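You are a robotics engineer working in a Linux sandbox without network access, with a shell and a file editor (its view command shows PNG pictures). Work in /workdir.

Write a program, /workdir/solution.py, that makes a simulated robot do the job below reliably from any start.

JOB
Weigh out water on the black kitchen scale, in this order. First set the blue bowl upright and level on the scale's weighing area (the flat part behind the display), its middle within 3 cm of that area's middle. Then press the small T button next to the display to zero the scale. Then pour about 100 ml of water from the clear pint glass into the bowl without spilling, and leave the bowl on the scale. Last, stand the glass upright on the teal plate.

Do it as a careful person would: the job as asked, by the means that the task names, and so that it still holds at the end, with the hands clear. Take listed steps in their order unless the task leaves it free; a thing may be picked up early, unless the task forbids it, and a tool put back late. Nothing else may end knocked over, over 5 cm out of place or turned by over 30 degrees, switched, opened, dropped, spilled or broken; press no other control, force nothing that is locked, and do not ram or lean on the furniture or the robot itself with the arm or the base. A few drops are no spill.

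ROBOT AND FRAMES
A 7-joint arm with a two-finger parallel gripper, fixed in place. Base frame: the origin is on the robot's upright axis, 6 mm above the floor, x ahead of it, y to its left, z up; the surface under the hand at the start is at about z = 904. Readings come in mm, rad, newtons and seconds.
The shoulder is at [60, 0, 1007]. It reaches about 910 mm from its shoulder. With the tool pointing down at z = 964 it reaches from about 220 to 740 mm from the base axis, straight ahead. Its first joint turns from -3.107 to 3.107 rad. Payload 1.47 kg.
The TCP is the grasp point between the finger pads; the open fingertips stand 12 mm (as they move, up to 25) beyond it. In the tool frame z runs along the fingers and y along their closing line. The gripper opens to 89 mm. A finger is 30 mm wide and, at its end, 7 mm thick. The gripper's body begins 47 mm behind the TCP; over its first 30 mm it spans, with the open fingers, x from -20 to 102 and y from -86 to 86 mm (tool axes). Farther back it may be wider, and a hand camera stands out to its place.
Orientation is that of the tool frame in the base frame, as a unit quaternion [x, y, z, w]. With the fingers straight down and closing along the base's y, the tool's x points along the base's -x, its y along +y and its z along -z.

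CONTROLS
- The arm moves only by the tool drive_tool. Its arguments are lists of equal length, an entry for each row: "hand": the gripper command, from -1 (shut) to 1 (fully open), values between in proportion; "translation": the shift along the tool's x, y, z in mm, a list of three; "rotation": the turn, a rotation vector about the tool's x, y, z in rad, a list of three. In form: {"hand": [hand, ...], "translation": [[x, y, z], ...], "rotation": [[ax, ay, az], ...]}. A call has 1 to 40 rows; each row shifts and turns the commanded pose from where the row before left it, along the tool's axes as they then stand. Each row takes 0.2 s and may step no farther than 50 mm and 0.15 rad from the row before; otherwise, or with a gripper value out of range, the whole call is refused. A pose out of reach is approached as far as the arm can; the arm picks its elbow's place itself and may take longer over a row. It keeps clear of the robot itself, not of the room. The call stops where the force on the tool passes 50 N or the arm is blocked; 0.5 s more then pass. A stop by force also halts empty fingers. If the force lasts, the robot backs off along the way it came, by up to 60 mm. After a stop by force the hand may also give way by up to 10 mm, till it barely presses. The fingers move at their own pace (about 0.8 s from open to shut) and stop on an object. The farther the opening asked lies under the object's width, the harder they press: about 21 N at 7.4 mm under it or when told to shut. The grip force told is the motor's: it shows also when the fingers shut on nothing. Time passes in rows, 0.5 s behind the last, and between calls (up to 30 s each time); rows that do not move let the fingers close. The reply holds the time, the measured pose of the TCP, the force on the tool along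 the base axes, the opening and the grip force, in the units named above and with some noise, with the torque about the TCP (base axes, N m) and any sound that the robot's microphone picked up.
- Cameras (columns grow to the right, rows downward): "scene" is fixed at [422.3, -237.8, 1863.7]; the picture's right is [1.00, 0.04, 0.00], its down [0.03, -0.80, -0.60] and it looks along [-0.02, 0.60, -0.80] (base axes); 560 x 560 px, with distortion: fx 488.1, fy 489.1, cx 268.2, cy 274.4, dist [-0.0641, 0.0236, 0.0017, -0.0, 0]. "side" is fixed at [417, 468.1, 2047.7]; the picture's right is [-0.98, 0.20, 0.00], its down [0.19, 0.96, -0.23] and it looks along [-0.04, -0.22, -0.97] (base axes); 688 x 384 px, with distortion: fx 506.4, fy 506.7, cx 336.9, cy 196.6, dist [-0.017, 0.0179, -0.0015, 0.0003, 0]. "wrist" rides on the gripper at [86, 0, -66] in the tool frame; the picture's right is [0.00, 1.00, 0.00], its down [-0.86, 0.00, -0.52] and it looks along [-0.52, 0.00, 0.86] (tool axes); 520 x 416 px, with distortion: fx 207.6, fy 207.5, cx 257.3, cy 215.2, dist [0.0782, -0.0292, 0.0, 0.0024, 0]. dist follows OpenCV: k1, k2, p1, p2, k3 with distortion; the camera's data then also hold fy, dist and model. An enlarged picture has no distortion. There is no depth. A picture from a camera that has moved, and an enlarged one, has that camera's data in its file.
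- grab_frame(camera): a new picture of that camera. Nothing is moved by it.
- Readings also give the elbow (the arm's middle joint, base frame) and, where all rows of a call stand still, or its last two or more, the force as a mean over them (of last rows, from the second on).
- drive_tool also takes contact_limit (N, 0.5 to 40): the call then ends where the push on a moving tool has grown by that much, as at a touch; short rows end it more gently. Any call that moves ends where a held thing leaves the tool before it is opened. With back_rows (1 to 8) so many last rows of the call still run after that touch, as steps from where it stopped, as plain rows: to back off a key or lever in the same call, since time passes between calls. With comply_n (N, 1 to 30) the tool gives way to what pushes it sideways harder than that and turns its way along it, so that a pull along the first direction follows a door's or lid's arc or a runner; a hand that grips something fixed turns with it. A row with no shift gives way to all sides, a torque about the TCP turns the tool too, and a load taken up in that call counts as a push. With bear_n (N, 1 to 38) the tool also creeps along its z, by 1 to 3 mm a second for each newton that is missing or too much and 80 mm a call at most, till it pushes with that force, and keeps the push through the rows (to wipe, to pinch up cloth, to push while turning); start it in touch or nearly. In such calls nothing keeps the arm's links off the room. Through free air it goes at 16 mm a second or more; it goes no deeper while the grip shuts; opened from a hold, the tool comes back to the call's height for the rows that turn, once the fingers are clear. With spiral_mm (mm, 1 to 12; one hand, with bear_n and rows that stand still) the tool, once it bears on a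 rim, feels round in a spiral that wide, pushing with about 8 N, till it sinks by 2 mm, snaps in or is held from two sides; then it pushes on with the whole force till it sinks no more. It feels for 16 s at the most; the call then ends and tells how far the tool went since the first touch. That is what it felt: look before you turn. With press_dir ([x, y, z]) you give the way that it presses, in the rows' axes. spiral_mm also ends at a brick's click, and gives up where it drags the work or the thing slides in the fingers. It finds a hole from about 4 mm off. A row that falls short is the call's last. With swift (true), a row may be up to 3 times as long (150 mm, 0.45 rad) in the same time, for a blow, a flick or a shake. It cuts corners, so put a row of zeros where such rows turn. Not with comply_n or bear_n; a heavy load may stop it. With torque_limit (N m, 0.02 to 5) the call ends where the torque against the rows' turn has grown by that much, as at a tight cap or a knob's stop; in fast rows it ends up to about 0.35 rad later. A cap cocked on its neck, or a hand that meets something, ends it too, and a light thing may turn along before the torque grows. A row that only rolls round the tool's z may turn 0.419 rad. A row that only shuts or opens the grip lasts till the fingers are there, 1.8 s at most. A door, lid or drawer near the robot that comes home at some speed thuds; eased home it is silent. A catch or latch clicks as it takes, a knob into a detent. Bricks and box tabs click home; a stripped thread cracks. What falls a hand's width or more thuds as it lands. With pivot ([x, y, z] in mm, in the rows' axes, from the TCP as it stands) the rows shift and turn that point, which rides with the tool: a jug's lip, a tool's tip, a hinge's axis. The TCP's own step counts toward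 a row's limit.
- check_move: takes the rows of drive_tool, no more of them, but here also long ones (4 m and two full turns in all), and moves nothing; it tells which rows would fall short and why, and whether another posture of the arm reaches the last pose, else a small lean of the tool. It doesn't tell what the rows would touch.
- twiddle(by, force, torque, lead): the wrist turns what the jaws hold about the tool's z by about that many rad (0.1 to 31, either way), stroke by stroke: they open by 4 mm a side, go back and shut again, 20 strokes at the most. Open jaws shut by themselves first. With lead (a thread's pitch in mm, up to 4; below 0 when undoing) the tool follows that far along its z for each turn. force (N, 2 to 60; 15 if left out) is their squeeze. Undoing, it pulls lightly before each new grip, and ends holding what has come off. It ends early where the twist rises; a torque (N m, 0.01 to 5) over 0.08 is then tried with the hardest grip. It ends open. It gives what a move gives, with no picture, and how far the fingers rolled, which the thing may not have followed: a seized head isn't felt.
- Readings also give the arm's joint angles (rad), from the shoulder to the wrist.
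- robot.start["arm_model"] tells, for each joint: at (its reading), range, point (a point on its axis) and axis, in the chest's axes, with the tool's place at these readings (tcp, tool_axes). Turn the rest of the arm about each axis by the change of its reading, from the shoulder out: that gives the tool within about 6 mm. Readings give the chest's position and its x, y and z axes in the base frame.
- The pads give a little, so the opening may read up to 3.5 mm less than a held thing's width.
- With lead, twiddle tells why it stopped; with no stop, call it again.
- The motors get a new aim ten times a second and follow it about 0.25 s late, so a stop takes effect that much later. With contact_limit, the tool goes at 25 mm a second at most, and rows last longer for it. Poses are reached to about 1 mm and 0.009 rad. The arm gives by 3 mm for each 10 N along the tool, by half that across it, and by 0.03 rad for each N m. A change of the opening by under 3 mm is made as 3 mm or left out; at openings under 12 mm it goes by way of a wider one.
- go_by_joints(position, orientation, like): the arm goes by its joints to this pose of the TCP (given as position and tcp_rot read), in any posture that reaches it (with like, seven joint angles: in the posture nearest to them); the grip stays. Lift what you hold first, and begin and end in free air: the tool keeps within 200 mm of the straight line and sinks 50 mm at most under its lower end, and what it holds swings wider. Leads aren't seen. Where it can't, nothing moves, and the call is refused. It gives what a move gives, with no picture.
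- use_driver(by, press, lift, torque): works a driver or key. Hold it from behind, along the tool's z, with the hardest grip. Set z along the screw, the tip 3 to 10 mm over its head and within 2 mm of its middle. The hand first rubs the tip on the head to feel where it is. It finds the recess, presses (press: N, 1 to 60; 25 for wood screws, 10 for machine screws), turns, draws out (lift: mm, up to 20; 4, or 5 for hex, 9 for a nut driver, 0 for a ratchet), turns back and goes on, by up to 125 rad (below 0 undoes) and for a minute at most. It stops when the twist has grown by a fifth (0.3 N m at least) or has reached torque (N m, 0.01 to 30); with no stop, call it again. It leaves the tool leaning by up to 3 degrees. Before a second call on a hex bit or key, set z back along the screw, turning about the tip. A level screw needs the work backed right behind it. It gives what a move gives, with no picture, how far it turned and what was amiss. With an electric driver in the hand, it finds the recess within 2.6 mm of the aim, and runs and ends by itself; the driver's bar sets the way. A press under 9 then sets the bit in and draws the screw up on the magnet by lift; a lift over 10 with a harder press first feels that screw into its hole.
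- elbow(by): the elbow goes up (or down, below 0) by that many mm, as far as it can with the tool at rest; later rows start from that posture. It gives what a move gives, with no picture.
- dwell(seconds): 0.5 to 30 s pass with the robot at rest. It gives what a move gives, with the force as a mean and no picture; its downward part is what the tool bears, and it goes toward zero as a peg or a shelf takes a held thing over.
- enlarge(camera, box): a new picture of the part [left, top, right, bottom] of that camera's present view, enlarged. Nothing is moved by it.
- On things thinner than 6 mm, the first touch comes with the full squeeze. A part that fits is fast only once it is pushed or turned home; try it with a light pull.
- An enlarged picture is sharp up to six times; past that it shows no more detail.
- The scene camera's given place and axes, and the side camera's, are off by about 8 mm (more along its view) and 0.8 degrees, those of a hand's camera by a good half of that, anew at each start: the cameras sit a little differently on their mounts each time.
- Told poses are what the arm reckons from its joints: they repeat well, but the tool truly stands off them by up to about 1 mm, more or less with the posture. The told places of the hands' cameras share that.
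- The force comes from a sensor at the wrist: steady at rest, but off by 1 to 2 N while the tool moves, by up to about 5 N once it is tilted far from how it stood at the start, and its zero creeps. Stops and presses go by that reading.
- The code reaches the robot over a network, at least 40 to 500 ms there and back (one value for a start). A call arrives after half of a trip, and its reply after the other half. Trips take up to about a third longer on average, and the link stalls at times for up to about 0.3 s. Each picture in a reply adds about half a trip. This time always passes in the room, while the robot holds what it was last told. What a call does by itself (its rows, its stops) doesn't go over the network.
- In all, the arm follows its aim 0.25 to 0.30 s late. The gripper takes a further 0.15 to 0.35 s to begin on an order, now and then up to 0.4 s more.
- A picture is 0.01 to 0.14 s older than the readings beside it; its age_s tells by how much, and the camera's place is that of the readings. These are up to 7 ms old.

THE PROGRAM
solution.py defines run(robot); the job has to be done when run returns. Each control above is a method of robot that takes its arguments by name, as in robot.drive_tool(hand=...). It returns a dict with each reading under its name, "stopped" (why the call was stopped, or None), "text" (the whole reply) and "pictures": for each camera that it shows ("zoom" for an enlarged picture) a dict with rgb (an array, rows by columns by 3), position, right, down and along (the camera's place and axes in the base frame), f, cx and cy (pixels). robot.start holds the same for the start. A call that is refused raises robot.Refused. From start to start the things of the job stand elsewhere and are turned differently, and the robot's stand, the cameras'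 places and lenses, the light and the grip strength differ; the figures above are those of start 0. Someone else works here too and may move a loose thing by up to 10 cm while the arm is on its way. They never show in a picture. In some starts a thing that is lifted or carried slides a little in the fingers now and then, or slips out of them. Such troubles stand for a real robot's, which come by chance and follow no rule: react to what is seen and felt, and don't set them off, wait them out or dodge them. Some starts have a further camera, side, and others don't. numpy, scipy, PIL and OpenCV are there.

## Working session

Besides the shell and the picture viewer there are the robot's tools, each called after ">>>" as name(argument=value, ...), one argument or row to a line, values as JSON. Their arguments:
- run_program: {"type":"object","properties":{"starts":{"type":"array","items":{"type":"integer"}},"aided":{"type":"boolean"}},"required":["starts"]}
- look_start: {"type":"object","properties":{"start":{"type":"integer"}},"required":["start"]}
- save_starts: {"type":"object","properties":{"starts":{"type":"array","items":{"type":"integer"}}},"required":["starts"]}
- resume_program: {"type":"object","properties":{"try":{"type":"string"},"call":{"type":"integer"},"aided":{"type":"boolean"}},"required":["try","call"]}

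Start 0 reads:
time_s: 0.0
position: [100.9, 304.3, 1259.4]
tcp_rot: [0.0, 1.0, 0.0, 0.0]
wrist_force: [0.0, 0.0, 0.0]
torque: [0.0, 0.0, 0.0]
gripper_width: 88.7
grasp_force: 0.0
joint angles: [1.429, -0.356, 0.005, 1.522, 0.002, 1.977, -1.707]
elbow: [52.1, -53.1, 1300.1]
chest position: [0.1, -0.1, 1007.0]
chest axes: [[1.0, 0.0002, 0.0], [-0.0002, 1.0, 0.0], [0.0, 0.0, 1.0]]
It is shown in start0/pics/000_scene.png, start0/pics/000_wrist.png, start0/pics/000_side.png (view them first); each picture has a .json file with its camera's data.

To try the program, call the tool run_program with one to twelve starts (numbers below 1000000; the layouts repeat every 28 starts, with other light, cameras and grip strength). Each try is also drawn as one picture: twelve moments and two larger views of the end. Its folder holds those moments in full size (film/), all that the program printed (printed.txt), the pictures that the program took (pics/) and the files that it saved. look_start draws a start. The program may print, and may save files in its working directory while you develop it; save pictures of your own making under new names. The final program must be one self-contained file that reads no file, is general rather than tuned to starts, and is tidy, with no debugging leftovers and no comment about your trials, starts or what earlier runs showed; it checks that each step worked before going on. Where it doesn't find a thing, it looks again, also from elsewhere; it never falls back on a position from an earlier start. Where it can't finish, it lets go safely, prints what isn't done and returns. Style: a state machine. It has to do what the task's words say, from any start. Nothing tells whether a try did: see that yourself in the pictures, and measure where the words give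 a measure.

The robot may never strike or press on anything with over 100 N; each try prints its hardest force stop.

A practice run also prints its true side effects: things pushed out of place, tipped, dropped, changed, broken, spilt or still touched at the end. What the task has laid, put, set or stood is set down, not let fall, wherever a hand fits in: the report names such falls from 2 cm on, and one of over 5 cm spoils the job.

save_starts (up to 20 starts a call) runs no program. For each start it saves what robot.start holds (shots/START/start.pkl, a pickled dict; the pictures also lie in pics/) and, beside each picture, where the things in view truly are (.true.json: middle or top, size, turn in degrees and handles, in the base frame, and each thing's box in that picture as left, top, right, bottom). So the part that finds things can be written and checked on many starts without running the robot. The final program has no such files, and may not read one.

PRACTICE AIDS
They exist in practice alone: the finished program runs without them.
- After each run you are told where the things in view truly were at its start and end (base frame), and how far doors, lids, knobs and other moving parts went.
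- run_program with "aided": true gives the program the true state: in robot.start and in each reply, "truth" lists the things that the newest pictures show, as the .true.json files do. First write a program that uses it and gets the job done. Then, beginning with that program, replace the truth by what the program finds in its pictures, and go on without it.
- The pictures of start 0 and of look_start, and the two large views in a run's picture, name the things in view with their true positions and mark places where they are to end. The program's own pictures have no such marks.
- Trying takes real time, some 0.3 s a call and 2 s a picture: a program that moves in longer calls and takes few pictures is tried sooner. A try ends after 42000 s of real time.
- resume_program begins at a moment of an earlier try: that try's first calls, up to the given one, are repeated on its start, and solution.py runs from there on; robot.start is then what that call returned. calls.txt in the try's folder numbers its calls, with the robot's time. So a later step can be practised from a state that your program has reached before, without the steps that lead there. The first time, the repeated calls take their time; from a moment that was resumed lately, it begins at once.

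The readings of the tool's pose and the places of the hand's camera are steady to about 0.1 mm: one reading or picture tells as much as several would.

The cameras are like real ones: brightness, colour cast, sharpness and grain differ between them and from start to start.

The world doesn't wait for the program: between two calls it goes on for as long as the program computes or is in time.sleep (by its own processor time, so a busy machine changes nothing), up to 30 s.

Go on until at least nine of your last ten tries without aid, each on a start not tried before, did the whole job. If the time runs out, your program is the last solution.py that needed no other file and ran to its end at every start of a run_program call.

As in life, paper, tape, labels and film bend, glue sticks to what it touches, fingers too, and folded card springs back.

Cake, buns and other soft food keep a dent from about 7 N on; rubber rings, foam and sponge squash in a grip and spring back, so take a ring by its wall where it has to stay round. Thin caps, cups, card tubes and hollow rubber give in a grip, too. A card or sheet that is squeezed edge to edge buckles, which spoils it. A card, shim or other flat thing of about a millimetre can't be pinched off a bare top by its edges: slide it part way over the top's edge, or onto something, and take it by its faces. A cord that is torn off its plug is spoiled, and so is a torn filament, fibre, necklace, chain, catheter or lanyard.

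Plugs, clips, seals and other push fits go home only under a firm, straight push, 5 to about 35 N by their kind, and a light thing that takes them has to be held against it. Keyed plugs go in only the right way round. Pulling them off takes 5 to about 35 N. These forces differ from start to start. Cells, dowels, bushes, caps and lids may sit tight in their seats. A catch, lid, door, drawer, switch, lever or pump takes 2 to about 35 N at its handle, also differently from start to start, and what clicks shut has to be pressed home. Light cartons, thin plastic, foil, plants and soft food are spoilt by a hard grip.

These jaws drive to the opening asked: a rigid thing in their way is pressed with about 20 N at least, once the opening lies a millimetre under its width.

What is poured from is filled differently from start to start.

```bash
cd /workdir; ls -laR . | head -50; cat start0/pics/*.json; nproc; free -g; python3 -V
```

```text
.:
total 16
drwxr-xr-x  4 agent agent 4096 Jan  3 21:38 .
drwxr-xr-x 22 root  root  4096 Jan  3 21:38 ..
drwxr-xr-x  2 agent agent 4096 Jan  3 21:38 pics
drwxr-xr-x  3 agent agent 4096 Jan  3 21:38 start0

./pics:
total 8
drwxr-xr-x 2 agent agent 4096 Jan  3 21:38 .
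drwxr-xr-x 4 agent agent 4096 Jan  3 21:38 ..

./start0:
total 12
drwxr-xr-x 3 agent agent 4096 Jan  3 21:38 .
drwxr-xr-x 4 agent agent 4096 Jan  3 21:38 ..
drwxr-xr-x 2 agent agent 4096 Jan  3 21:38 pics

./start0/pics:
total 1152
drwxr-xr-x 2 agent agent   4096 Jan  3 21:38 .
drwxr-xr-x 3 agent agent   4096 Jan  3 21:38 ..
-rw-r--r-- 1 agent agent    272 Jan  1  1970 000_scene.json
-rw-r--r-- 1 agent agent 467966 Jan  1  1970 000_scene.png
-rw-r--r-- 1 agent agent    269 Jan  1  1970 000_side.json
-rw-r--r-- 1 agent agent 425744 Jan  1  1970 000_side.png
-rw-r--r-- 1 agent agent    267 Jan  1  1970 000_wrist.json
-rw-r--r-- 1 agent agent 260176 Jan  1  1970 000_wrist.png
{"position": [422.3, -237.8, 1863.7], "right": [0.9993, 0.0379, 0.0], "down": [0.0303, -0.7992, -0.6004], "along": [-0.0228, 0.5999, -0.7997], "f": 488.1, "cx": 268.2, "cy": 274.4, "fy": 489.1, "dist": [-0.0641, 0.0236, 0.0017, -0.0, 0], "model": "radial", "age_s": 0.103}{"position": [417.0, 468.1, 2047.7], "right": [-0.9808, 0.195, 0.0], "down": [0.19, 0.9555, -0.2255], "along": [-0.044, -0.2212, -0.9742], "f": 506.4, "cx": 336.9, "cy": 196.6, "fy": 506.7, "dist": [-0.017, 0.0179, -0.0015, 0.0003, 0], "model": "radial", "age_s": 0.12}{"position": [14.2, 304.7, 1326.3], "right": [0.0007, 1.0, 0.0014], "down": [0.8563, -0.0013, 0.5165], "along": [0.5165, 0.0009, -0.8563], "f": 207.6, "cx": 257.3, "cy": 215.2, "fy": 207.5, "dist": [0.0782, -0.0292, 0.0, 0.0024, 0], "model": "radial", "age_s": 0.102}2
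               total        used        free      shared  buff/cache   available
Mem:               3           0           3           0           0           3
Swap:              0           0           0
Python 3.13.15
```

View /workdir/start0/pics/000_scene.png

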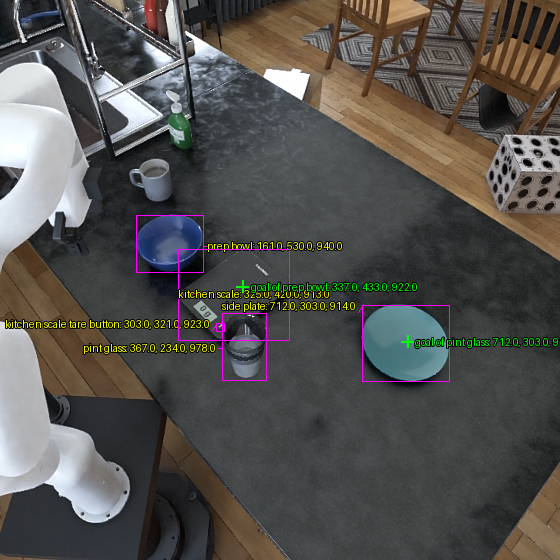

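View /workdir/start0/pics/000_wrist.png

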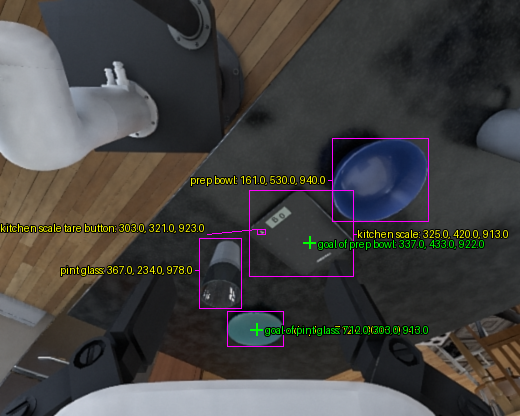

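View /workdir/start0/pics/000_side.png

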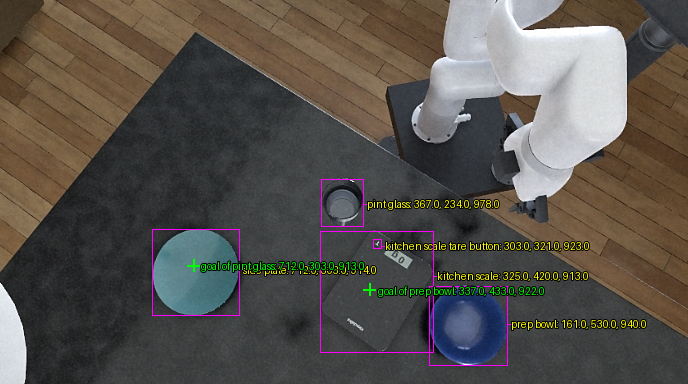

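>>> save_starts(
  starts=[0,1,2,3,4,5,6,7,8,9,10,11,12,13,14,15,16,17,18,19],
)

```text
shots/0: start.pkl, pics/000_scene.true.json, pics/000_wrist.true.json, pics/000_side.true.json
shots/1: start.pkl, pics/000_scene.true.json, pics/000_wrist.true.json, pics/000_side.true.json
shots/2: start.pkl, pics/000_scene.true.json, pics/000_wrist.true.json, pics/000_side.true.json
shots/3: start.pkl, pics/000_scene.true.json, pics/000_wrist.true.json, pics/000_side.true.json
shots/4: start.pkl, pics/000_scene.true.json, pics/000_wrist.true.json, pics/000_side.true.json
shots/5: start.pkl, pics/000_scene.true.json, pics/000_wrist.true.json, pics/000_side.true.json
shots/6: start.pkl, pics/000_scene.true.json, pics/000_wrist.true.json, pics/000_side.true.json
shots/7: start.pkl, pics/000_scene.true.json, pics/000_wrist.true.json, pics/000_side.true.json
shots/8: start.pkl, pics/000_scene.true.json, pics/000_wrist.true.json, pics/000_side.true.json
shots/9: start.pkl, pics/000_scene.true.json, pics/000_wrist.true.json, pics/000_side.true.json
shots/10: start.pkl, pics/000_scene.true.json, pics/000_wrist.true.json, pics/000_side.true.json
shots/11: start.pkl, pics/000_scene.true.json, pics/000_wrist.true.json, pics/000_side.true.json
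start 12: the simulator could not run this start; take another
shots/13: start.pkl, pics/000_scene.true.json, pics/000_wrist.true.json, pics/000_side.true.json
shots/14: start.pkl, pics/000_scene.true.json, pics/000_wrist.true.json, pics/000_side.true.json
shots/15: start.pkl, pics/000_scene.true.json, pics/000_wrist.true.json, pics/000_side.true.json
shots/16: start.pkl, pics/000_scene.true.json, pics/000_wrist.true.json, pics/000_side.true.json
shots/17: start.pkl, pics/000_scene.true.json, pics/000_wrist.true.json, pics/000_side.true.json
shots/18: start.pkl, pics/000_scene.true.json, pics/000_wrist.true.json, pics/000_side.true.json
shots/19: start.pkl, pics/000_scene.true.json, pics/000_wrist.true.json, pics/000_side.true.json
```

>>> save_starts(
  starts=[20,21,22,23,24,25,26,27,28,29,30,31,32,33,34,35,36,37,38,39],
)

```text
shots/20: start.pkl, pics/000_scene.true.json, pics/000_wrist.true.json, pics/000_side.true.json
shots/21: start.pkl, pics/000_scene.true.json, pics/000_wrist.true.json, pics/000_side.true.json
shots/22: start.pkl, pics/000_scene.true.json, pics/000_wrist.true.json, pics/000_side.true.json
shots/23: start.pkl, pics/000_scene.true.json, pics/000_wrist.true.json, pics/000_side.true.json
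shots/24: start.pkl, pics/000_scene.true.json, pics/000_wrist.true.json, pics/000_side.true.json
shots/25: start.pkl, pics/000_scene.true.json, pics/000_wrist.true.json, pics/000_side.true.json
shots/26: start.pkl, pics/000_scene.true.json, pics/000_wrist.true.json, pics/000_side.true.json
shots/27: start.pkl, pics/000_scene.true.json, pics/000_wrist.true.json, pics/000_side.true.json
shots/28: start.pkl, pics/000_scene.true.json, pics/000_wrist.true.json, pics/000_side.true.json
shots/29: start.pkl, pics/000_scene.true.json, pics/000_wrist.true.json, pics/000_side.true.json
shots/30: start.pkl, pics/000_scene.true.json, pics/000_wrist.true.json, pics/000_side.true.json
shots/31: start.pkl, pics/000_scene.true.json, pics/000_wrist.true.json, pics/000_side.true.json
shots/32: start.pkl, pics/000_scene.true.json, pics/000_wrist.true.json, pics/000_side.true.json
shots/33: start.pkl, pics/000_scene.true.json, pics/000_wrist.true.json, pics/000_side.true.json
shots/34: start.pkl, pics/000_scene.true.json, pics/000_wrist.true.json, pics/000_side.true.json
shots/35: start.pkl, pics/000_scene.true.json, pics/000_wrist.true.json, pics/000_side.true.json
shots/36: start.pkl, pics/000_scene.true.json, pics/000_wrist.true.json, pics/000_side.true.json
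shots/37: start.pkl, pics/000_scene.true.json, pics/000_wrist.true.json, pics/000_side.true.json
shots/38: start.pkl, pics/000_scene.true.json, pics/000_wrist.true.json, pics/000_side.true.json
shots/39: start.pkl, pics/000_scene.true.json, pics/000_wrist.true.json, pics/000_side.true.json
```

```bash
cd /workdir; ls shots/0 shots/0/pics; cat shots/0/pics/000_scene.true.json; echo; python3 -c "
import pickle
d=pickle.load(open('shots/0/start.pkl','rb'))
for k,v in d.items():
    if k=='pictures':
        for c,p in v.items():
            print(c,{a:(b if a!='rgb' else b.shape) for a,b in p.items()})
    else: print(k,v)
"; python3 -c "import cv2,scipy,numpy;print(cv2.__version__,scipy.__version__,numpy.__version__)"; pip list 2>/dev/null; which gcc g++ cc
```

```text
shots/0:
pics
start.pkl

shots/0/pics:
000_scene.json
000_scene.png
000_scene.true.json
000_side.json
000_side.png
000_side.true.json
000_wrist.json
000_wrist.png
000_wrist.true.json
{"time_s": 0.0, "things": [{"name": "prep bowl", "centre": [161.0, 530.0, 940.0], "size": [160.0, 152.0, 71.0], "yaw": -59.0, "tilt": 0, "foot_top_z": [904.0, 975.0], "box": [136, 215, 203, 272]}, {"name": "kitchen scale pan", "top": [337.0, 433.0, 922.0], "size": [146.0, 140.0], "yaw": -45.0}, {"name": "kitchen scale tare button", "centre": [303.0, 321.0, 923.0], "handles": [[303.0, 321.0, 925.0]], "moves": "slides", "axis": [0.0, 0.0, -1.0], "now": -0.0, "shut_open": [0.0, 2.0], "box": [216, 323, 224, 331]}, {"name": "pint glass", "centre": [367.0, 234.0, 978.0], "size": [86.0, 82.0, 148.0], "yaw": 154.0, "tilt": 0, "foot_top_z": [904.0, 1052.0], "box": [222, 313, 266, 380]}, {"name": "side plate", "centre": [712.0, 303.0, 914.0], "size": [190.0, 181.0, 20.0], "yaw": -120.0, "tilt": 0, "foot_top_z": [904.0, 924.0], "box": [362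, 305, 449, 381]}, {"name": "kitchen scale", "centre": [325.0, 420.0, 913.0], "size": [170.0, 220.0, 18.0], "yaw": -45.0, "tilt": 0, "foot_top_z": [904.0, 922.0], "box": [178, 249, 289, 340]}]}
stopped None
text time_s: 0.0
position: [100.9, 304.3, 1259.4]
tcp_rot: [0.0, 1.0, 0.0, 0.0]
wrist_force: [0.0, 0.0, 0.0]
torque: [0.0, 0.0, 0.0]
gripper_width: 88.7
grasp_force: 0.0
joint angles: [1.429, -0.356, 0.005, 1.522, 0.002, 1.977, -1.707]
elbow: [52.1, -53.1, 1300.1]
chest position: [0.1, -0.1, 1007.0]
chest axes: [[1.0, 0.0002, 0.0], [-0.0002, 1.0, 0.0], [0.0, 0.0, 1.0]]
time_s 0.0
position [100.9, 304.3, 1259.4]
tcp_rot [0.0, 1.0, 0.0, 0.0]
wrist_force [0.0, 0.0, 0.0]
torque [0.0, 0.0, 0.0]
gripper_width 88.7
grasp_force 0.0
joint angles [1.429, -0.356, 0.005, 1.522, 0.002, 1.977, -1.707]
elbow [52.1, -53.1, 1300.1]
chest position [0.1, -0.1, 1007.0]
chest axes [[1.0, 0.0002, 0.0], [-0.0002, 1.0, 0.0], [0.0, 0.0, 1.0]]
scene {'position': array([ 422.3, -237.8, 1863.7]), 'right': array([0.9993, 0.0379, 0.    ]), 'down': array([ 0.0303, -0.7992, -0.6004]), 'along': array([-0.0228,  0.5999, -0.7997]), 'f': 488.1, 'cx': 268.2, 'cy': 274.4, 'fy': 489.1, 'dist': array([-0.0641,  0.0236,  0.0017, -0.    ,  0.    ]), 'model': 'radial', 'age_s': 0.103, 'rgb': (560, 560, 3)}
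wrist {'position': array([  14.2,  304.7, 1326.3]), 'right': array([7.0e-04, 1.0e+00, 1.4e-03]), 'down': array([ 0.8563, -0.0013,  0.5165]), 'along': array([ 0.5165,  0.0009, -0.8563]), 'f': 207.6, 'cx': 257.3, 'cy': 215.2, 'fy': 207.5, 'dist': array([ 0.0782, -0.0292,  0.    ,  0.0024,  0.    ]), 'model': 'radial', 'age_s': 0.102, 'rgb': (416, 520, 3)}
side {'position': array([ 417. ,  468.1, 2047.7]), 'right': array([-0.9808,  0.195 ,  0.    ]), 'down': array([ 0.19  ,  0.9555, -0.2255]), 'along': array([-0.044 , -0.2212, -0.9742]), 'f': 506.4, 'cx': 336.9, 'cy': 196.6, 'fy': 506.7, 'dist': array([-0.017 ,  0.0179, -0.0015,  0.0003,  0.    ]), 'model': 'radial', 'age_s': 0.12, 'rgb': (384, 688, 3)}
arm_model {'at': [1.42925, -0.35675, 0.00454, 1.5214, 0.00227, 1.97676, -1.70746], 'range': [[-3.05433, 3.05433], [-2.02458, 2.05949], [-3.05433, 3.05433], [-0.05236, 3.15905], [-3.05433, 3.05433], [-1.65806, 3.10669], [-3.05433, 3.05433]], 'point': [[60.0, 0.0, 0.0], [60.0, 0.0, 0.0], [45.6, -101.3, 274.6], [52.3, -52.6, 292.9], [90.8, 228.8, 499.4], [90.8, 228.8, 499.4], [101.1, 304.2, 402.4]], 'axis': [[0.0, 0.0, 1.0], [-0.99, 0.1411, 0.0], [-0.0493, -0.3457, 0.937], [-0.9906, 0.1369, -0.0016], [0.1252, 0.9101, 0.395], [-0.9907, 0.136, 0.0005], [-0.0005, 0.0002, -1.0]], 'slides': [False, False, False, False, False, False, False], 'tcp': [101.0, 304.2, 252.6], 'tool_axes': [[-1.0, -0.0003, 0.0005], [-0.0003, 1.0, 0.0002], [-0.0005, 0.0002, -1.0]]}
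4.12.0 1.16.1 2.3.5which: no gcc in (/usr/local/sbin:/usr/local/bin:/usr/sbin:/usr/bin:/sbin:/bin)
which: no g++ in (/usr/local/sbin:/usr/local/bin:/usr/sbin:/usr/bin:/sbin:/bin)
which: no cc in (/usr/local/sbin:/usr/local/bin:/usr/sbin:/usr/bin:/sbin:/bin)
```

```bash
cd /workdir; mkdir -p dev; cat > dev/common.py <<'E'
import pickle, json, glob, os, numpy as np, cv2
def load(s):
    d=pickle.load(open(f'/workdir/shots/{s}/start.pkl','rb'))
    T={}
    for f in sorted(glob.glob(f'/workdir/shots/{s}/pics/*.true.json')):
        for t in json.load(open(f))['things']:
            T.setdefault(t['name'],t)
    return d,T
def starts():
    return sorted(int(x) for x in os.listdir('/workdir/shots') if os.path.exists(f'/workdir/shots/{x}/start.pkl'))
E
cd dev; python3 -c "
from common import *
for s in starts():
    d,T=load(s)
    print(s,d['position'],d['tcp_rot'],'chest',d['chest position'][2],[ (c,p['rgb'].shape[:2],p['f']) for c,p in d['pictures'].items()])
    for n,t in T.items(): print('    ',n,t.get('centre',t.get('top')),t.get('size'),t.get('yaw'),t.get('foot_top_z'))
" > /tmp/all.txt; head -150 /tmp/all.txt
```

```text
0 [100.9, 304.3, 1259.4] [0.0, 1.0, 0.0, 0.0] chest 1007.0 [('scene', (560, 560), 488.1), ('wrist', (416, 520), 207.6), ('side', (384, 688), 506.4)]
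     prep bowl [161.0, 530.0, 940.0] [160.0, 152.0, 71.0] -59.0 [904.0, 975.0]
     kitchen scale pan [337.0, 433.0, 922.0] [146.0, 140.0] -45.0 None
     kitchen scale tare button [303.0, 321.0, 923.0] None None None
     pint glass [367.0, 234.0, 978.0] [86.0, 82.0, 148.0] 154.0 [904.0, 1052.0]
     side plate [712.0, 303.0, 914.0] [190.0, 181.0, 20.0] -120.0 [904.0, 924.0]
     kitchen scale [325.0, 420.0, 913.0] [170.0, 220.0, 18.0] -45.0 [904.0, 922.0]
1 [319.4, 28.4, 1266.8] [0.0, 1.0, -0.001, 0.0] chest 1007.1 [('scene', (560, 560), 493.2), ('wrist', (416, 520), 207.6), ('side', (384, 688), 403.5)]
     prep bowl [529.0, 400.0, 955.0] [160.0, 152.0, 71.0] 167.0 [919.0, 990.0]
     kitchen scale pan [602.0, 192.0, 937.0] [146.0, 140.0] -94.0 None
     kitchen scale tare button [494.0, 144.0, 938.0] None None None
     pint glass [478.0, -201.0, 993.0] [86.0, 82.0, 148.0] -154.0 [919.0, 1067.0]
     side plate [809.0, 97.0, 929.0] [190.0, 181.0, 20.0] -10.0 [919.0, 939.0]
2 [420.0, -208.5, 1218.8] [0.0, 1.0, 0.0, 0.0] chest 1007.0 [('scene', (560, 560), 695.0), ('wrist', (416, 520), 207.6), ('side', (384, 688), 506.4)]
     prep bowl [499.0, 150.0, 946.0] [160.0, 152.0, 71.0] 85.0 [910.0, 981.0]
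     kitchen scale pan [549.0, -65.0, 928.0] [146.0, 140.0] -95.0 None
     kitchen scale tare button [441.0, -111.0, 929.0] None None None
     pint glass [578.0, -243.0, 984.0] [86.0, 82.0, 148.0] 23.0 [910.0, 1058.0]
     side plate [851.0, -133.0, 920.0] [190.0, 181.0, 20.0] -19.0 [910.0, 929.0]
     kitchen scale [531.0, -64.0, 919.0] [170.0, 220.0, 18.0] -95.0 [910.0, 928.0]
3 [173.9, 350.9, 1254.1] [0.0, 1.0, 0.0, 0.0] chest 1007.1 [('scene', (560, 560), 658.2), ('wrist', (416, 520), 207.6), ('side', (384, 688), 443.6)]
     prep bowl [87.0, 662.0, 944.0] [160.0, 152.0, 71.0] 59.0 [908.0, 980.0]
     kitchen scale pan [265.0, 531.0, 926.0] [146.0, 140.0] -49.0 None
     kitchen scale tare button [222.0, 421.0, 927.0] None None None
     pint glass [418.0, 384.0, 982.0] [86.0, 82.0, 148.0] -164.0 [908.0, 1057.0]
     side plate [648.0, 547.0, 918.0] [190.0, 181.0, 20.0] 150.0 [908.0, 928.0]
     kitchen scale [251.0, 519.0, 917.0] [170.0, 220.0, 18.0] -49.0 [908.0, 926.0]
4 [319.4, 20.5, 1276.4] [-0.003, 1.0, 0.001, -0.002] chest 1007.0 [('scene', (560, 560), 724.3), ('wrist', (416, 520), 207.6), ('side', (384, 688), 377.7)]
     prep bowl [744.0, 155.0, 943.0] [160.0, 152.0, 71.0] 144.0 [907.0, 978.0]
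     kitchen scale pan [673.0, -38.0, 925.0] [146.0, 140.0] -129.0 None
     kitchen scale tare button [557.0, -16.0, 926.0] None None None
     pint glass [460.0, -264.0, 981.0] [86.0, 82.0, 148.0] -43.0 [907.0, 1055.0]
     side plate [748.0, -431.0, 917.0] [190.0, 181.0, 20.0] -157.0 [907.0, 926.0]
5 [310.9, 76.0, 1291.7] [0.001, 1.0, -0.001, -0.002] chest 1007.1 [('scene', (560, 560), 701.9), ('wrist', (416, 520), 207.6), ('side', (384, 688), 405.3)]
     prep bowl [804.0, -14.0, 952.0] [160.0, 152.0, 71.0] -139.0 [916.0, 987.0]
     kitchen scale pan [664.0, -211.0, 934.0] [146.0, 140.0] -135.0 None
     kitchen scale tare button [552.0, -178.0, 935.0] None None None
     pint glass [444.0, -513.0, 990.0] [86.0, 82.0, 148.0] 134.0 [916.0, 1064.0]
     side plate [647.0, -627.0, 926.0] [190.0, 181.0, 20.0] -160.0 [916.0, 935.0]
6 [284.8, -146.5, 1311.3] [0.001, 1.0, -0.001, 0.0] chest 1007.0 [('scene', (560, 560), 579.2), ('wrist', (416, 520), 207.6), ('side', (384, 688), 362.2)]
     prep bowl [544.0, 359.0, 945.0] [160.0, 152.0, 71.0] -66.0 [909.0, 980.0]
     kitchen scale pan [658.0, 120.0, 927.0] [146.0, 140.0] -92.0 None
     kitchen scale tare button [552.0, 69.0, 928.0] None None None
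     pint glass [510.0, -33.0, 983.0] [86.0, 82.0, 148.0] 25.0 [909.0, 1057.0]
     side plate [890.0, -152.0, 919.0] [190.0, 181.0, 20.0] 52.0 [909.0, 928.0]
7 [-15.6, 391.3, 1215.1] [0.0, 1.0, 0.0, 0.0] chest 1007.0 [('scene', (560, 560), 509.5), ('wrist', (416, 520), 207.6), ('side', (384, 688), 467.1)]
     prep bowl [91.0, 613.0, 943.0] [160.0, 152.0, 71.0] -27.0 [907.0, 978.0]
     kitchen scale pan [263.0, 486.0, 925.0] [146.0, 140.0] -47.0 None
     kitchen scale tare button [225.0, 375.0, 926.0] None None None
     pint glass [371.0, 313.0, 981.0] [86.0, 82.0, 148.0] 147.0 [907.0, 1055.0]
     side plate [686.0, 471.0, 917.0] [190.0, 181.0, 20.0] 20.0 [907.0, 926.0]
     kitchen scale [250.0, 474.0, 916.0] [170.0, 220.0, 18.0] -47.0 [907.0, 925.0]
8 [324.8, 219.0, 1260.4] [0.0, 1.0, 0.0, 0.0] chest 1007.1 [('scene', (560, 560), 470.9), ('wrist', (416, 520), 207.6), ('side', (384, 688), 332.3)]
     prep bowl [213.0, 548.0, 947.0] [160.0, 152.0, 71.0] -129.0 [911.0, 983.0]
     kitchen scale pan [404.0, 387.0, 929.0] [146.0, 140.0] -49.0 None
     kitchen scale tare button [361.0, 277.0, 930.0] None None None
     pint glass [555.0, 79.0, 985.0] [86.0, 82.0, 148.0] 61.0 [911.0, 1060.0]
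     side plate [724.0, 347.0, 921.0] [190.0, 181.0, 20.0] 144.0 [911.0, 931.0]
     kitchen scale [390.0, 375.0, 920.0] [170.0, 220.0, 18.0] -49.0 [911.0, 929.0]
9 [38.7, 362.9, 1191.2] [0.001, 1.0, 0.0, 0.0] chest 1007.0 [('scene', (560, 560), 528.1), ('wrist', (416, 520), 207.6), ('side', (384, 688), 311.7)]
     prep bowl [246.0, 585.0, 946.0] [160.0, 152.0, 71.0] -88.0 [910.0, 982.0]
     kitchen scale pan [427.0, 447.0, 928.0] [146.0, 140.0] -48.0 None
     kitchen scale tare button [386.0, 337.0, 929.0] None None None
     pint glass [741.0, 135.0, 984.0] [86.0, 82.0, 148.0] -143.0 [910.0, 1059.0]
     side plate [693.0, 379.0, 920.0] [190.0, 181.0, 20.0] 101.0 [910.0, 930.0]
10 [100.7, 349.6, 1226.6] [0.0, 1.0, 0.001, 0.0] chest 1007.0 [('scene', (560, 560), 517.8), ('wrist', (416, 520), 207.6), ('side', (384, 688), 344.0)]
     prep bowl [54.0, 582.0, 939.0] [160.0, 152.0, 71.0] -72.0 [904.0, 975.0]
     kitchen scale pan [266.0, 475.0, 922.0] [146.0, 140.0] -43.0 None
     kitchen scale tare button [235.0, 361.0, 923.0] None None None
     pint glass [575.0, 298.0, 978.0] [86.0, 82.0, 148.0] 106.0 [904.0, 1052.0]
     side plate [491.0, 601.0, 913.0] [190.0, 181.0, 20.0] 106.0 [904.0, 923.0]
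     kitchen scale [254.0, 462.0, 913.0] [170.0, 220.0, 18.0] -43.0 [904.0, 922.0]
11 [120.7, 296.8, 1269.1] [0.0, 1.0, 0.0, 0.0] chest 1006.9 [('scene', (560, 560), 675.3), ('wrist', (416, 520), 207.6), ('side', (384, 688), 428.7)]
     prep bowl [149.0, 693.0, 943.0] [160.0, 152.0, 71.0] -30.0 [907.0, 978.0]
     kitchen scale pan [337.0, 551.0, 925.0] [146.0, 140.0] -50.0 None
     kitchen scale tare button [293.0, 441.0, 926.0] None None None
     pint glass [420.0, 284.0, 981.0] [86.0, 82.0, 148.0] -33.0 [907.0, 1055.0]
     side plate [668.0, 345.0, 917.0] [190.0, 181.0, 20.0] -30.0 [907.0, 927.0]
13 [320.0, 25.0, 1309.7] [0.0, 1.0, 0.0, 0.0] chest 1006.9 [('scene', (560, 560), 546.8), ('wrist', (416, 520), 207.6), ('side', (384, 688), 345.7)]
     prep bowl [556.0, -129.0, 937.0] [160.0, 152.0, 71.0] -165.0 [902.0, 973.0]
     kitchen scale pan [433.0, -322.0, 920.0] [146.0, 140.0] -134.0 None
     kitchen scale tare button [320.0, -289.0, 921.0] None None None
     pint glass [295.0, -691.0, 976.0] [86.0, 82.0, 148.0] -46.0 [902.0, 1050.0]
     side plate [574.0, -664.0, 911.0] [190.0, 181.0, 20.0] -131.0 [902.0, 921.0]
14 [384.8, 257.0, 1210.1] [0.0, 1.0, 0.0, 0.0] chest 1006.9 [('scene', (560, 560), 486.6), ('wrist', (416, 520), 207.6), ('side', (384, 688), 463.2)]
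     prep bowl [322.0, 417.0, 943.0] [160.0, 152.0, 71.0] -38.0 [907.0, 978.0]
     kitchen scale pan [518.0, 345.0, 925.0] [146.0, 140.0] -43.0 None
     kitchen scale tare button [488.0, 231.0, 926.0] None None None
     pint glass [651.0, 91.0, 981.0] [86.0, 82.0, 148.0] 1.0 [907.0, 1055.0]
     side plate [683.0, 560.0, 917.0] [190.0, 181.0, 20.0] 105.0 [907.0, 927.0]
     kitchen scale [506.0, 331.0, 916.0] [170.0, 220.0, 18.0] -43.0 [907.0, 925.0]
15 [332.1, -257.9, 1205.4] [0.0, 1.0, 0.001, 0.001] chest 1007.1 [('scene', (560, 560), 461.1), ('wrist', (416, 520), 207.6), ('side', (384, 688), 403.4)]
     prep bowl [697.0, 216.0, 937.0] [160.0, 152.0, 71.0] -81.0 [901.0, 972.0]
     kitchen scale pan [595.0, 6.0, 919.0] [146.0, 140.0] -129.0 None
     kitchen scale tare button [480.0, 29.0, 920.0] None None None
     pint glass [388.0, -170.0, 975.0] [86.0, 82.0, 148.0] 70.0 [901.0, 1049.0]
     side plate [664.0, -428.0, 911.0] [190.0, 181.0, 20.0] -86.0 [901.0, 921.0]
16 [383.7, 237.7, 1199.8] [-0.001, 1.0, 0.001, 0.001] chest 1006.9 [('scene', (560, 560), 456.1), ('wrist', (416, 520), 207.6), ('side', (384, 688), 378.6)]
     prep bowl [131.0, 636.0, 954.0] [160.0, 152.0, 71.0] -68.0 [919.0, 990.0]
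     kitchen scale pan [344.0, 517.0, 937.0] [146.0, 140.0] -46.0 None
     kitchen scale tare button [308.0, 405.0, 938.0] None None None
     pint glass [536.0, 167.0, 993.0] [86.0, 82.0, 148.0] 55.0 [919.0, 1067.0]
     side plate [693.0, 504.0, 928.0] [190.0, 181.0, 20.0] 121.0 [919.0, 938.0]
     kitchen scale [331.0, 504.0, 928.0] [170.0, 220.0, 18.0] -46.0 [919.0, 937.0]
17 [257.0, 256.6, 1274.3] [0.0, 1.0, 0.0, 0.0] chest 1007.0 [('scene', (560, 560), 535.6), ('wrist', (416, 520), 207.6), ('side', (384, 688), 409.8)]
     prep bowl [178.0, 494.0, 936.0] [160.0, 152.0, 71.0] 30.0 [900.0, 971.0]
     kitchen scale pan [373.0, 376.0, 918.0] [146.0, 140.0] -51.0 None
     kitchen scale tare button [326.0, 268.0, 919.0] None None None
     pint glass [470.0, 225.0, 974.0] [86.0, 82.0, 148.0] 126.0 [900.0, 1048.0]
     side plate [661.0, 276.0, 910.0] [190.0, 181.0, 20.0] -124.0 [900.0, 920.0]
     kitchen scale [359.0, 365.0, 909.0] [170.0, 220.0, 18.0] -51.0 [900.0, 918.0]
18 [53.0, 315.6, 1270.4] [0.002, 1.0, 0.001, -0.001] chest 1007.1 [('scene', (560, 560), 508.2), ('wrist', (416, 520), 207.6), ('side', (384, 688), 357.3)]
     prep bowl [45.0, 645.0, 940.0] [160.0, 152.0, 71.0] 15.0 [904.0, 975.0]
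     kitchen scale pan [243.0, 521.0, 922.0] [146.0, 140.0] -44.0 None
     kitchen scale tare button [211.0, 407.0, 923.0] None None None
     pint glass [495.0, 299.0, 978.0] [86.0, 82.0, 148.0] 21.0 [904.0, 1052.0]
     side plate [431.0, 680.0, 914.0] [190.0, 181.0, 20.0] 19.0 [904.0, 923.0]
     kitchen scale [230.0, 508.0, 913.0] [170.0, 220.0, 18.0] -44.0 [904.0, 922.0]
19 [396.7, 236.9, 1223.5] [0.0, 1.0, 0.0, 0.0] chest 1007.1 [('scene', (560, 560), 724.6), ('wrist', (416, 520), 207.6), ('side', (384, 688), 348.6)]
     prep bowl [109.0, 555.0, 948.0] [160.0, 152.0, 71.0] -44.0 [912.0, 983.0]
     kitchen scale pan [337.0, 453.0, 930.0] [146.0, 140.0] -42.0 None
     kitchen scale tare button [309.0, 339.0, 931.0] None None None
     pint glass [343.0, 147.0, 986.0] [86.0, 82.0, 148.0] 83.0 [912.0, 1060.0]
     side plate [781.0, 296.0, 922.0] [190.0, 181.0, 20.0] 72.0 [912.0, 931.0]
     kitchen scale [325.0, 439.0, 921.0] [170.0, 220.0, 18.0] -42.0 [912.0, 930.0]
20 [294.4, 126.2, 1295.7] [0.001, 1.0, 0.0, 0.0] chest 1007.0 [('scene', (560, 560), 499.8), ('wrist', (416, 520), 207.6), ('side', (384, 688), 376.8)]
     prep bowl [151.0, 675.0, 950.0] [160.0, 152.0, 71.0] -178.0 [914.0, 985.0]
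     kitchen scale pan [335.0, 545.0, 932.0] [146.0, 140.0] -48.0 None
     kitchen scale tare button [295.0, 435.0, 933.0] None None None
     pint glass [526.0, 233.0, 988.0] [86.0, 82.0, 148.0] 72.0 [914.0, 1062.0]
     side plate [664.0, 517.0, 924.0] [190.0, 181.0, 20.0] -36.0 [914.0, 933.0]
21 [112.0, 300.3, 1273.8] [-0.001, 1.0, 0.0, 0.0] chest 1007.2 [('scene', (560, 560), 477.2), ('wrist', (416, 520), 207.6), ('side', (384, 688), 355.6)]
     prep bowl [138.0, 534.0, 948.0] [160.0, 152.0, 71.0] -69.0 [912.0, 984.0]
     kitchen scale pan [318.0, 427.0, 930.0] [146.0, 140.0] -46.0 None
     kitchen scale tare button [281.0, 315.0, 931.0] None None None
     pint glass [596.0, 100.0, 987.0] [86.0, 82.0, 148.0] 158.0 [912.0, 1061.0]
     side plate [709.0, 271.0, 922.0] [190.0, 181.0, 20.0] -87.0 [912.0, 932.0]
     kitchen scale [305.0, 414.0, 921.0] [170.0, 220.0, 18.0] -46.0 [912.0, 930.0]
22 [375.2, 111.8, 1217.1] [0.0, 1.0, 0.0, 0.001] chest 1006.8 [('scene', (560, 560), 653.7), ('wrist', (416, 520), 207.6), ('side', (384, 688), 314.8)]
     prep bowl [117.0, 527.0, 940.0] [160.0, 152.0, 71.0] -44.0 [904.0, 976.0]
     kitchen scale pan [353.0, 421.0, 922.0] [146.0, 140.0] -43.0 None
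     kitchen scale tare button [323.0, 308.0, 924.0] None None None
     pint glass [538.0, 76.0, 979.0] [86.0, 82.0, 148.0] -146.0 [904.0, 1053.0]
     side plate [528.0, 601.0, 914.0] [190.0, 181.0, 20.0] 35.0 [904.0, 924.0]
     kitchen scale [341.0, 408.0, 913.0] [170.0, 220.0, 18.0] -43.0 [904.0, 922.0]
23 [303.2, 103.6, 1237.4] [0.0, 1.0, 0.0, 0.0] chest 1007.0 [('scene', (560, 560), 561.7), ('wrist', (416, 520), 207.6), ('side', (384, 688), 367.9)]
     prep bowl [88.0, 632.0, 943.0] [160.0, 152.0, 71.0] 135.0 [908.0, 979.0]
     kitchen scale pan [314.0, 520.0, 926.0] [146.0, 140.0] -44.0 None
     kitchen scale tare button [282.0, 407.0, 927.0] None None None
     pint glass [326.0, 190.0, 982.0] [86.0, 82.0, 148.0] -52.0 [908.0, 1056.0]
```

```bash
cd /workdir/dev; python3 -c "
from common import *
S=starts()
for k in range(0,36,9):
    ims=[]
    for s in S[k:k+9]:
        d,T=load(s)
        im=d['pictures']['scene']['rgb'].copy()
        im=cv2.resize(im,(560,560))
        cv2.putText(im,str(s),(5,25),0,1,(255,255,0),2)
        ims.append(im)
    m=np.vstack([np.hstack(ims[i:i+3]) for i in (0,3,6)])
    cv2.imwrite(f'/tmp/m{k//9}.png',m[...,::-1])
"
```

```text
(no output)
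```

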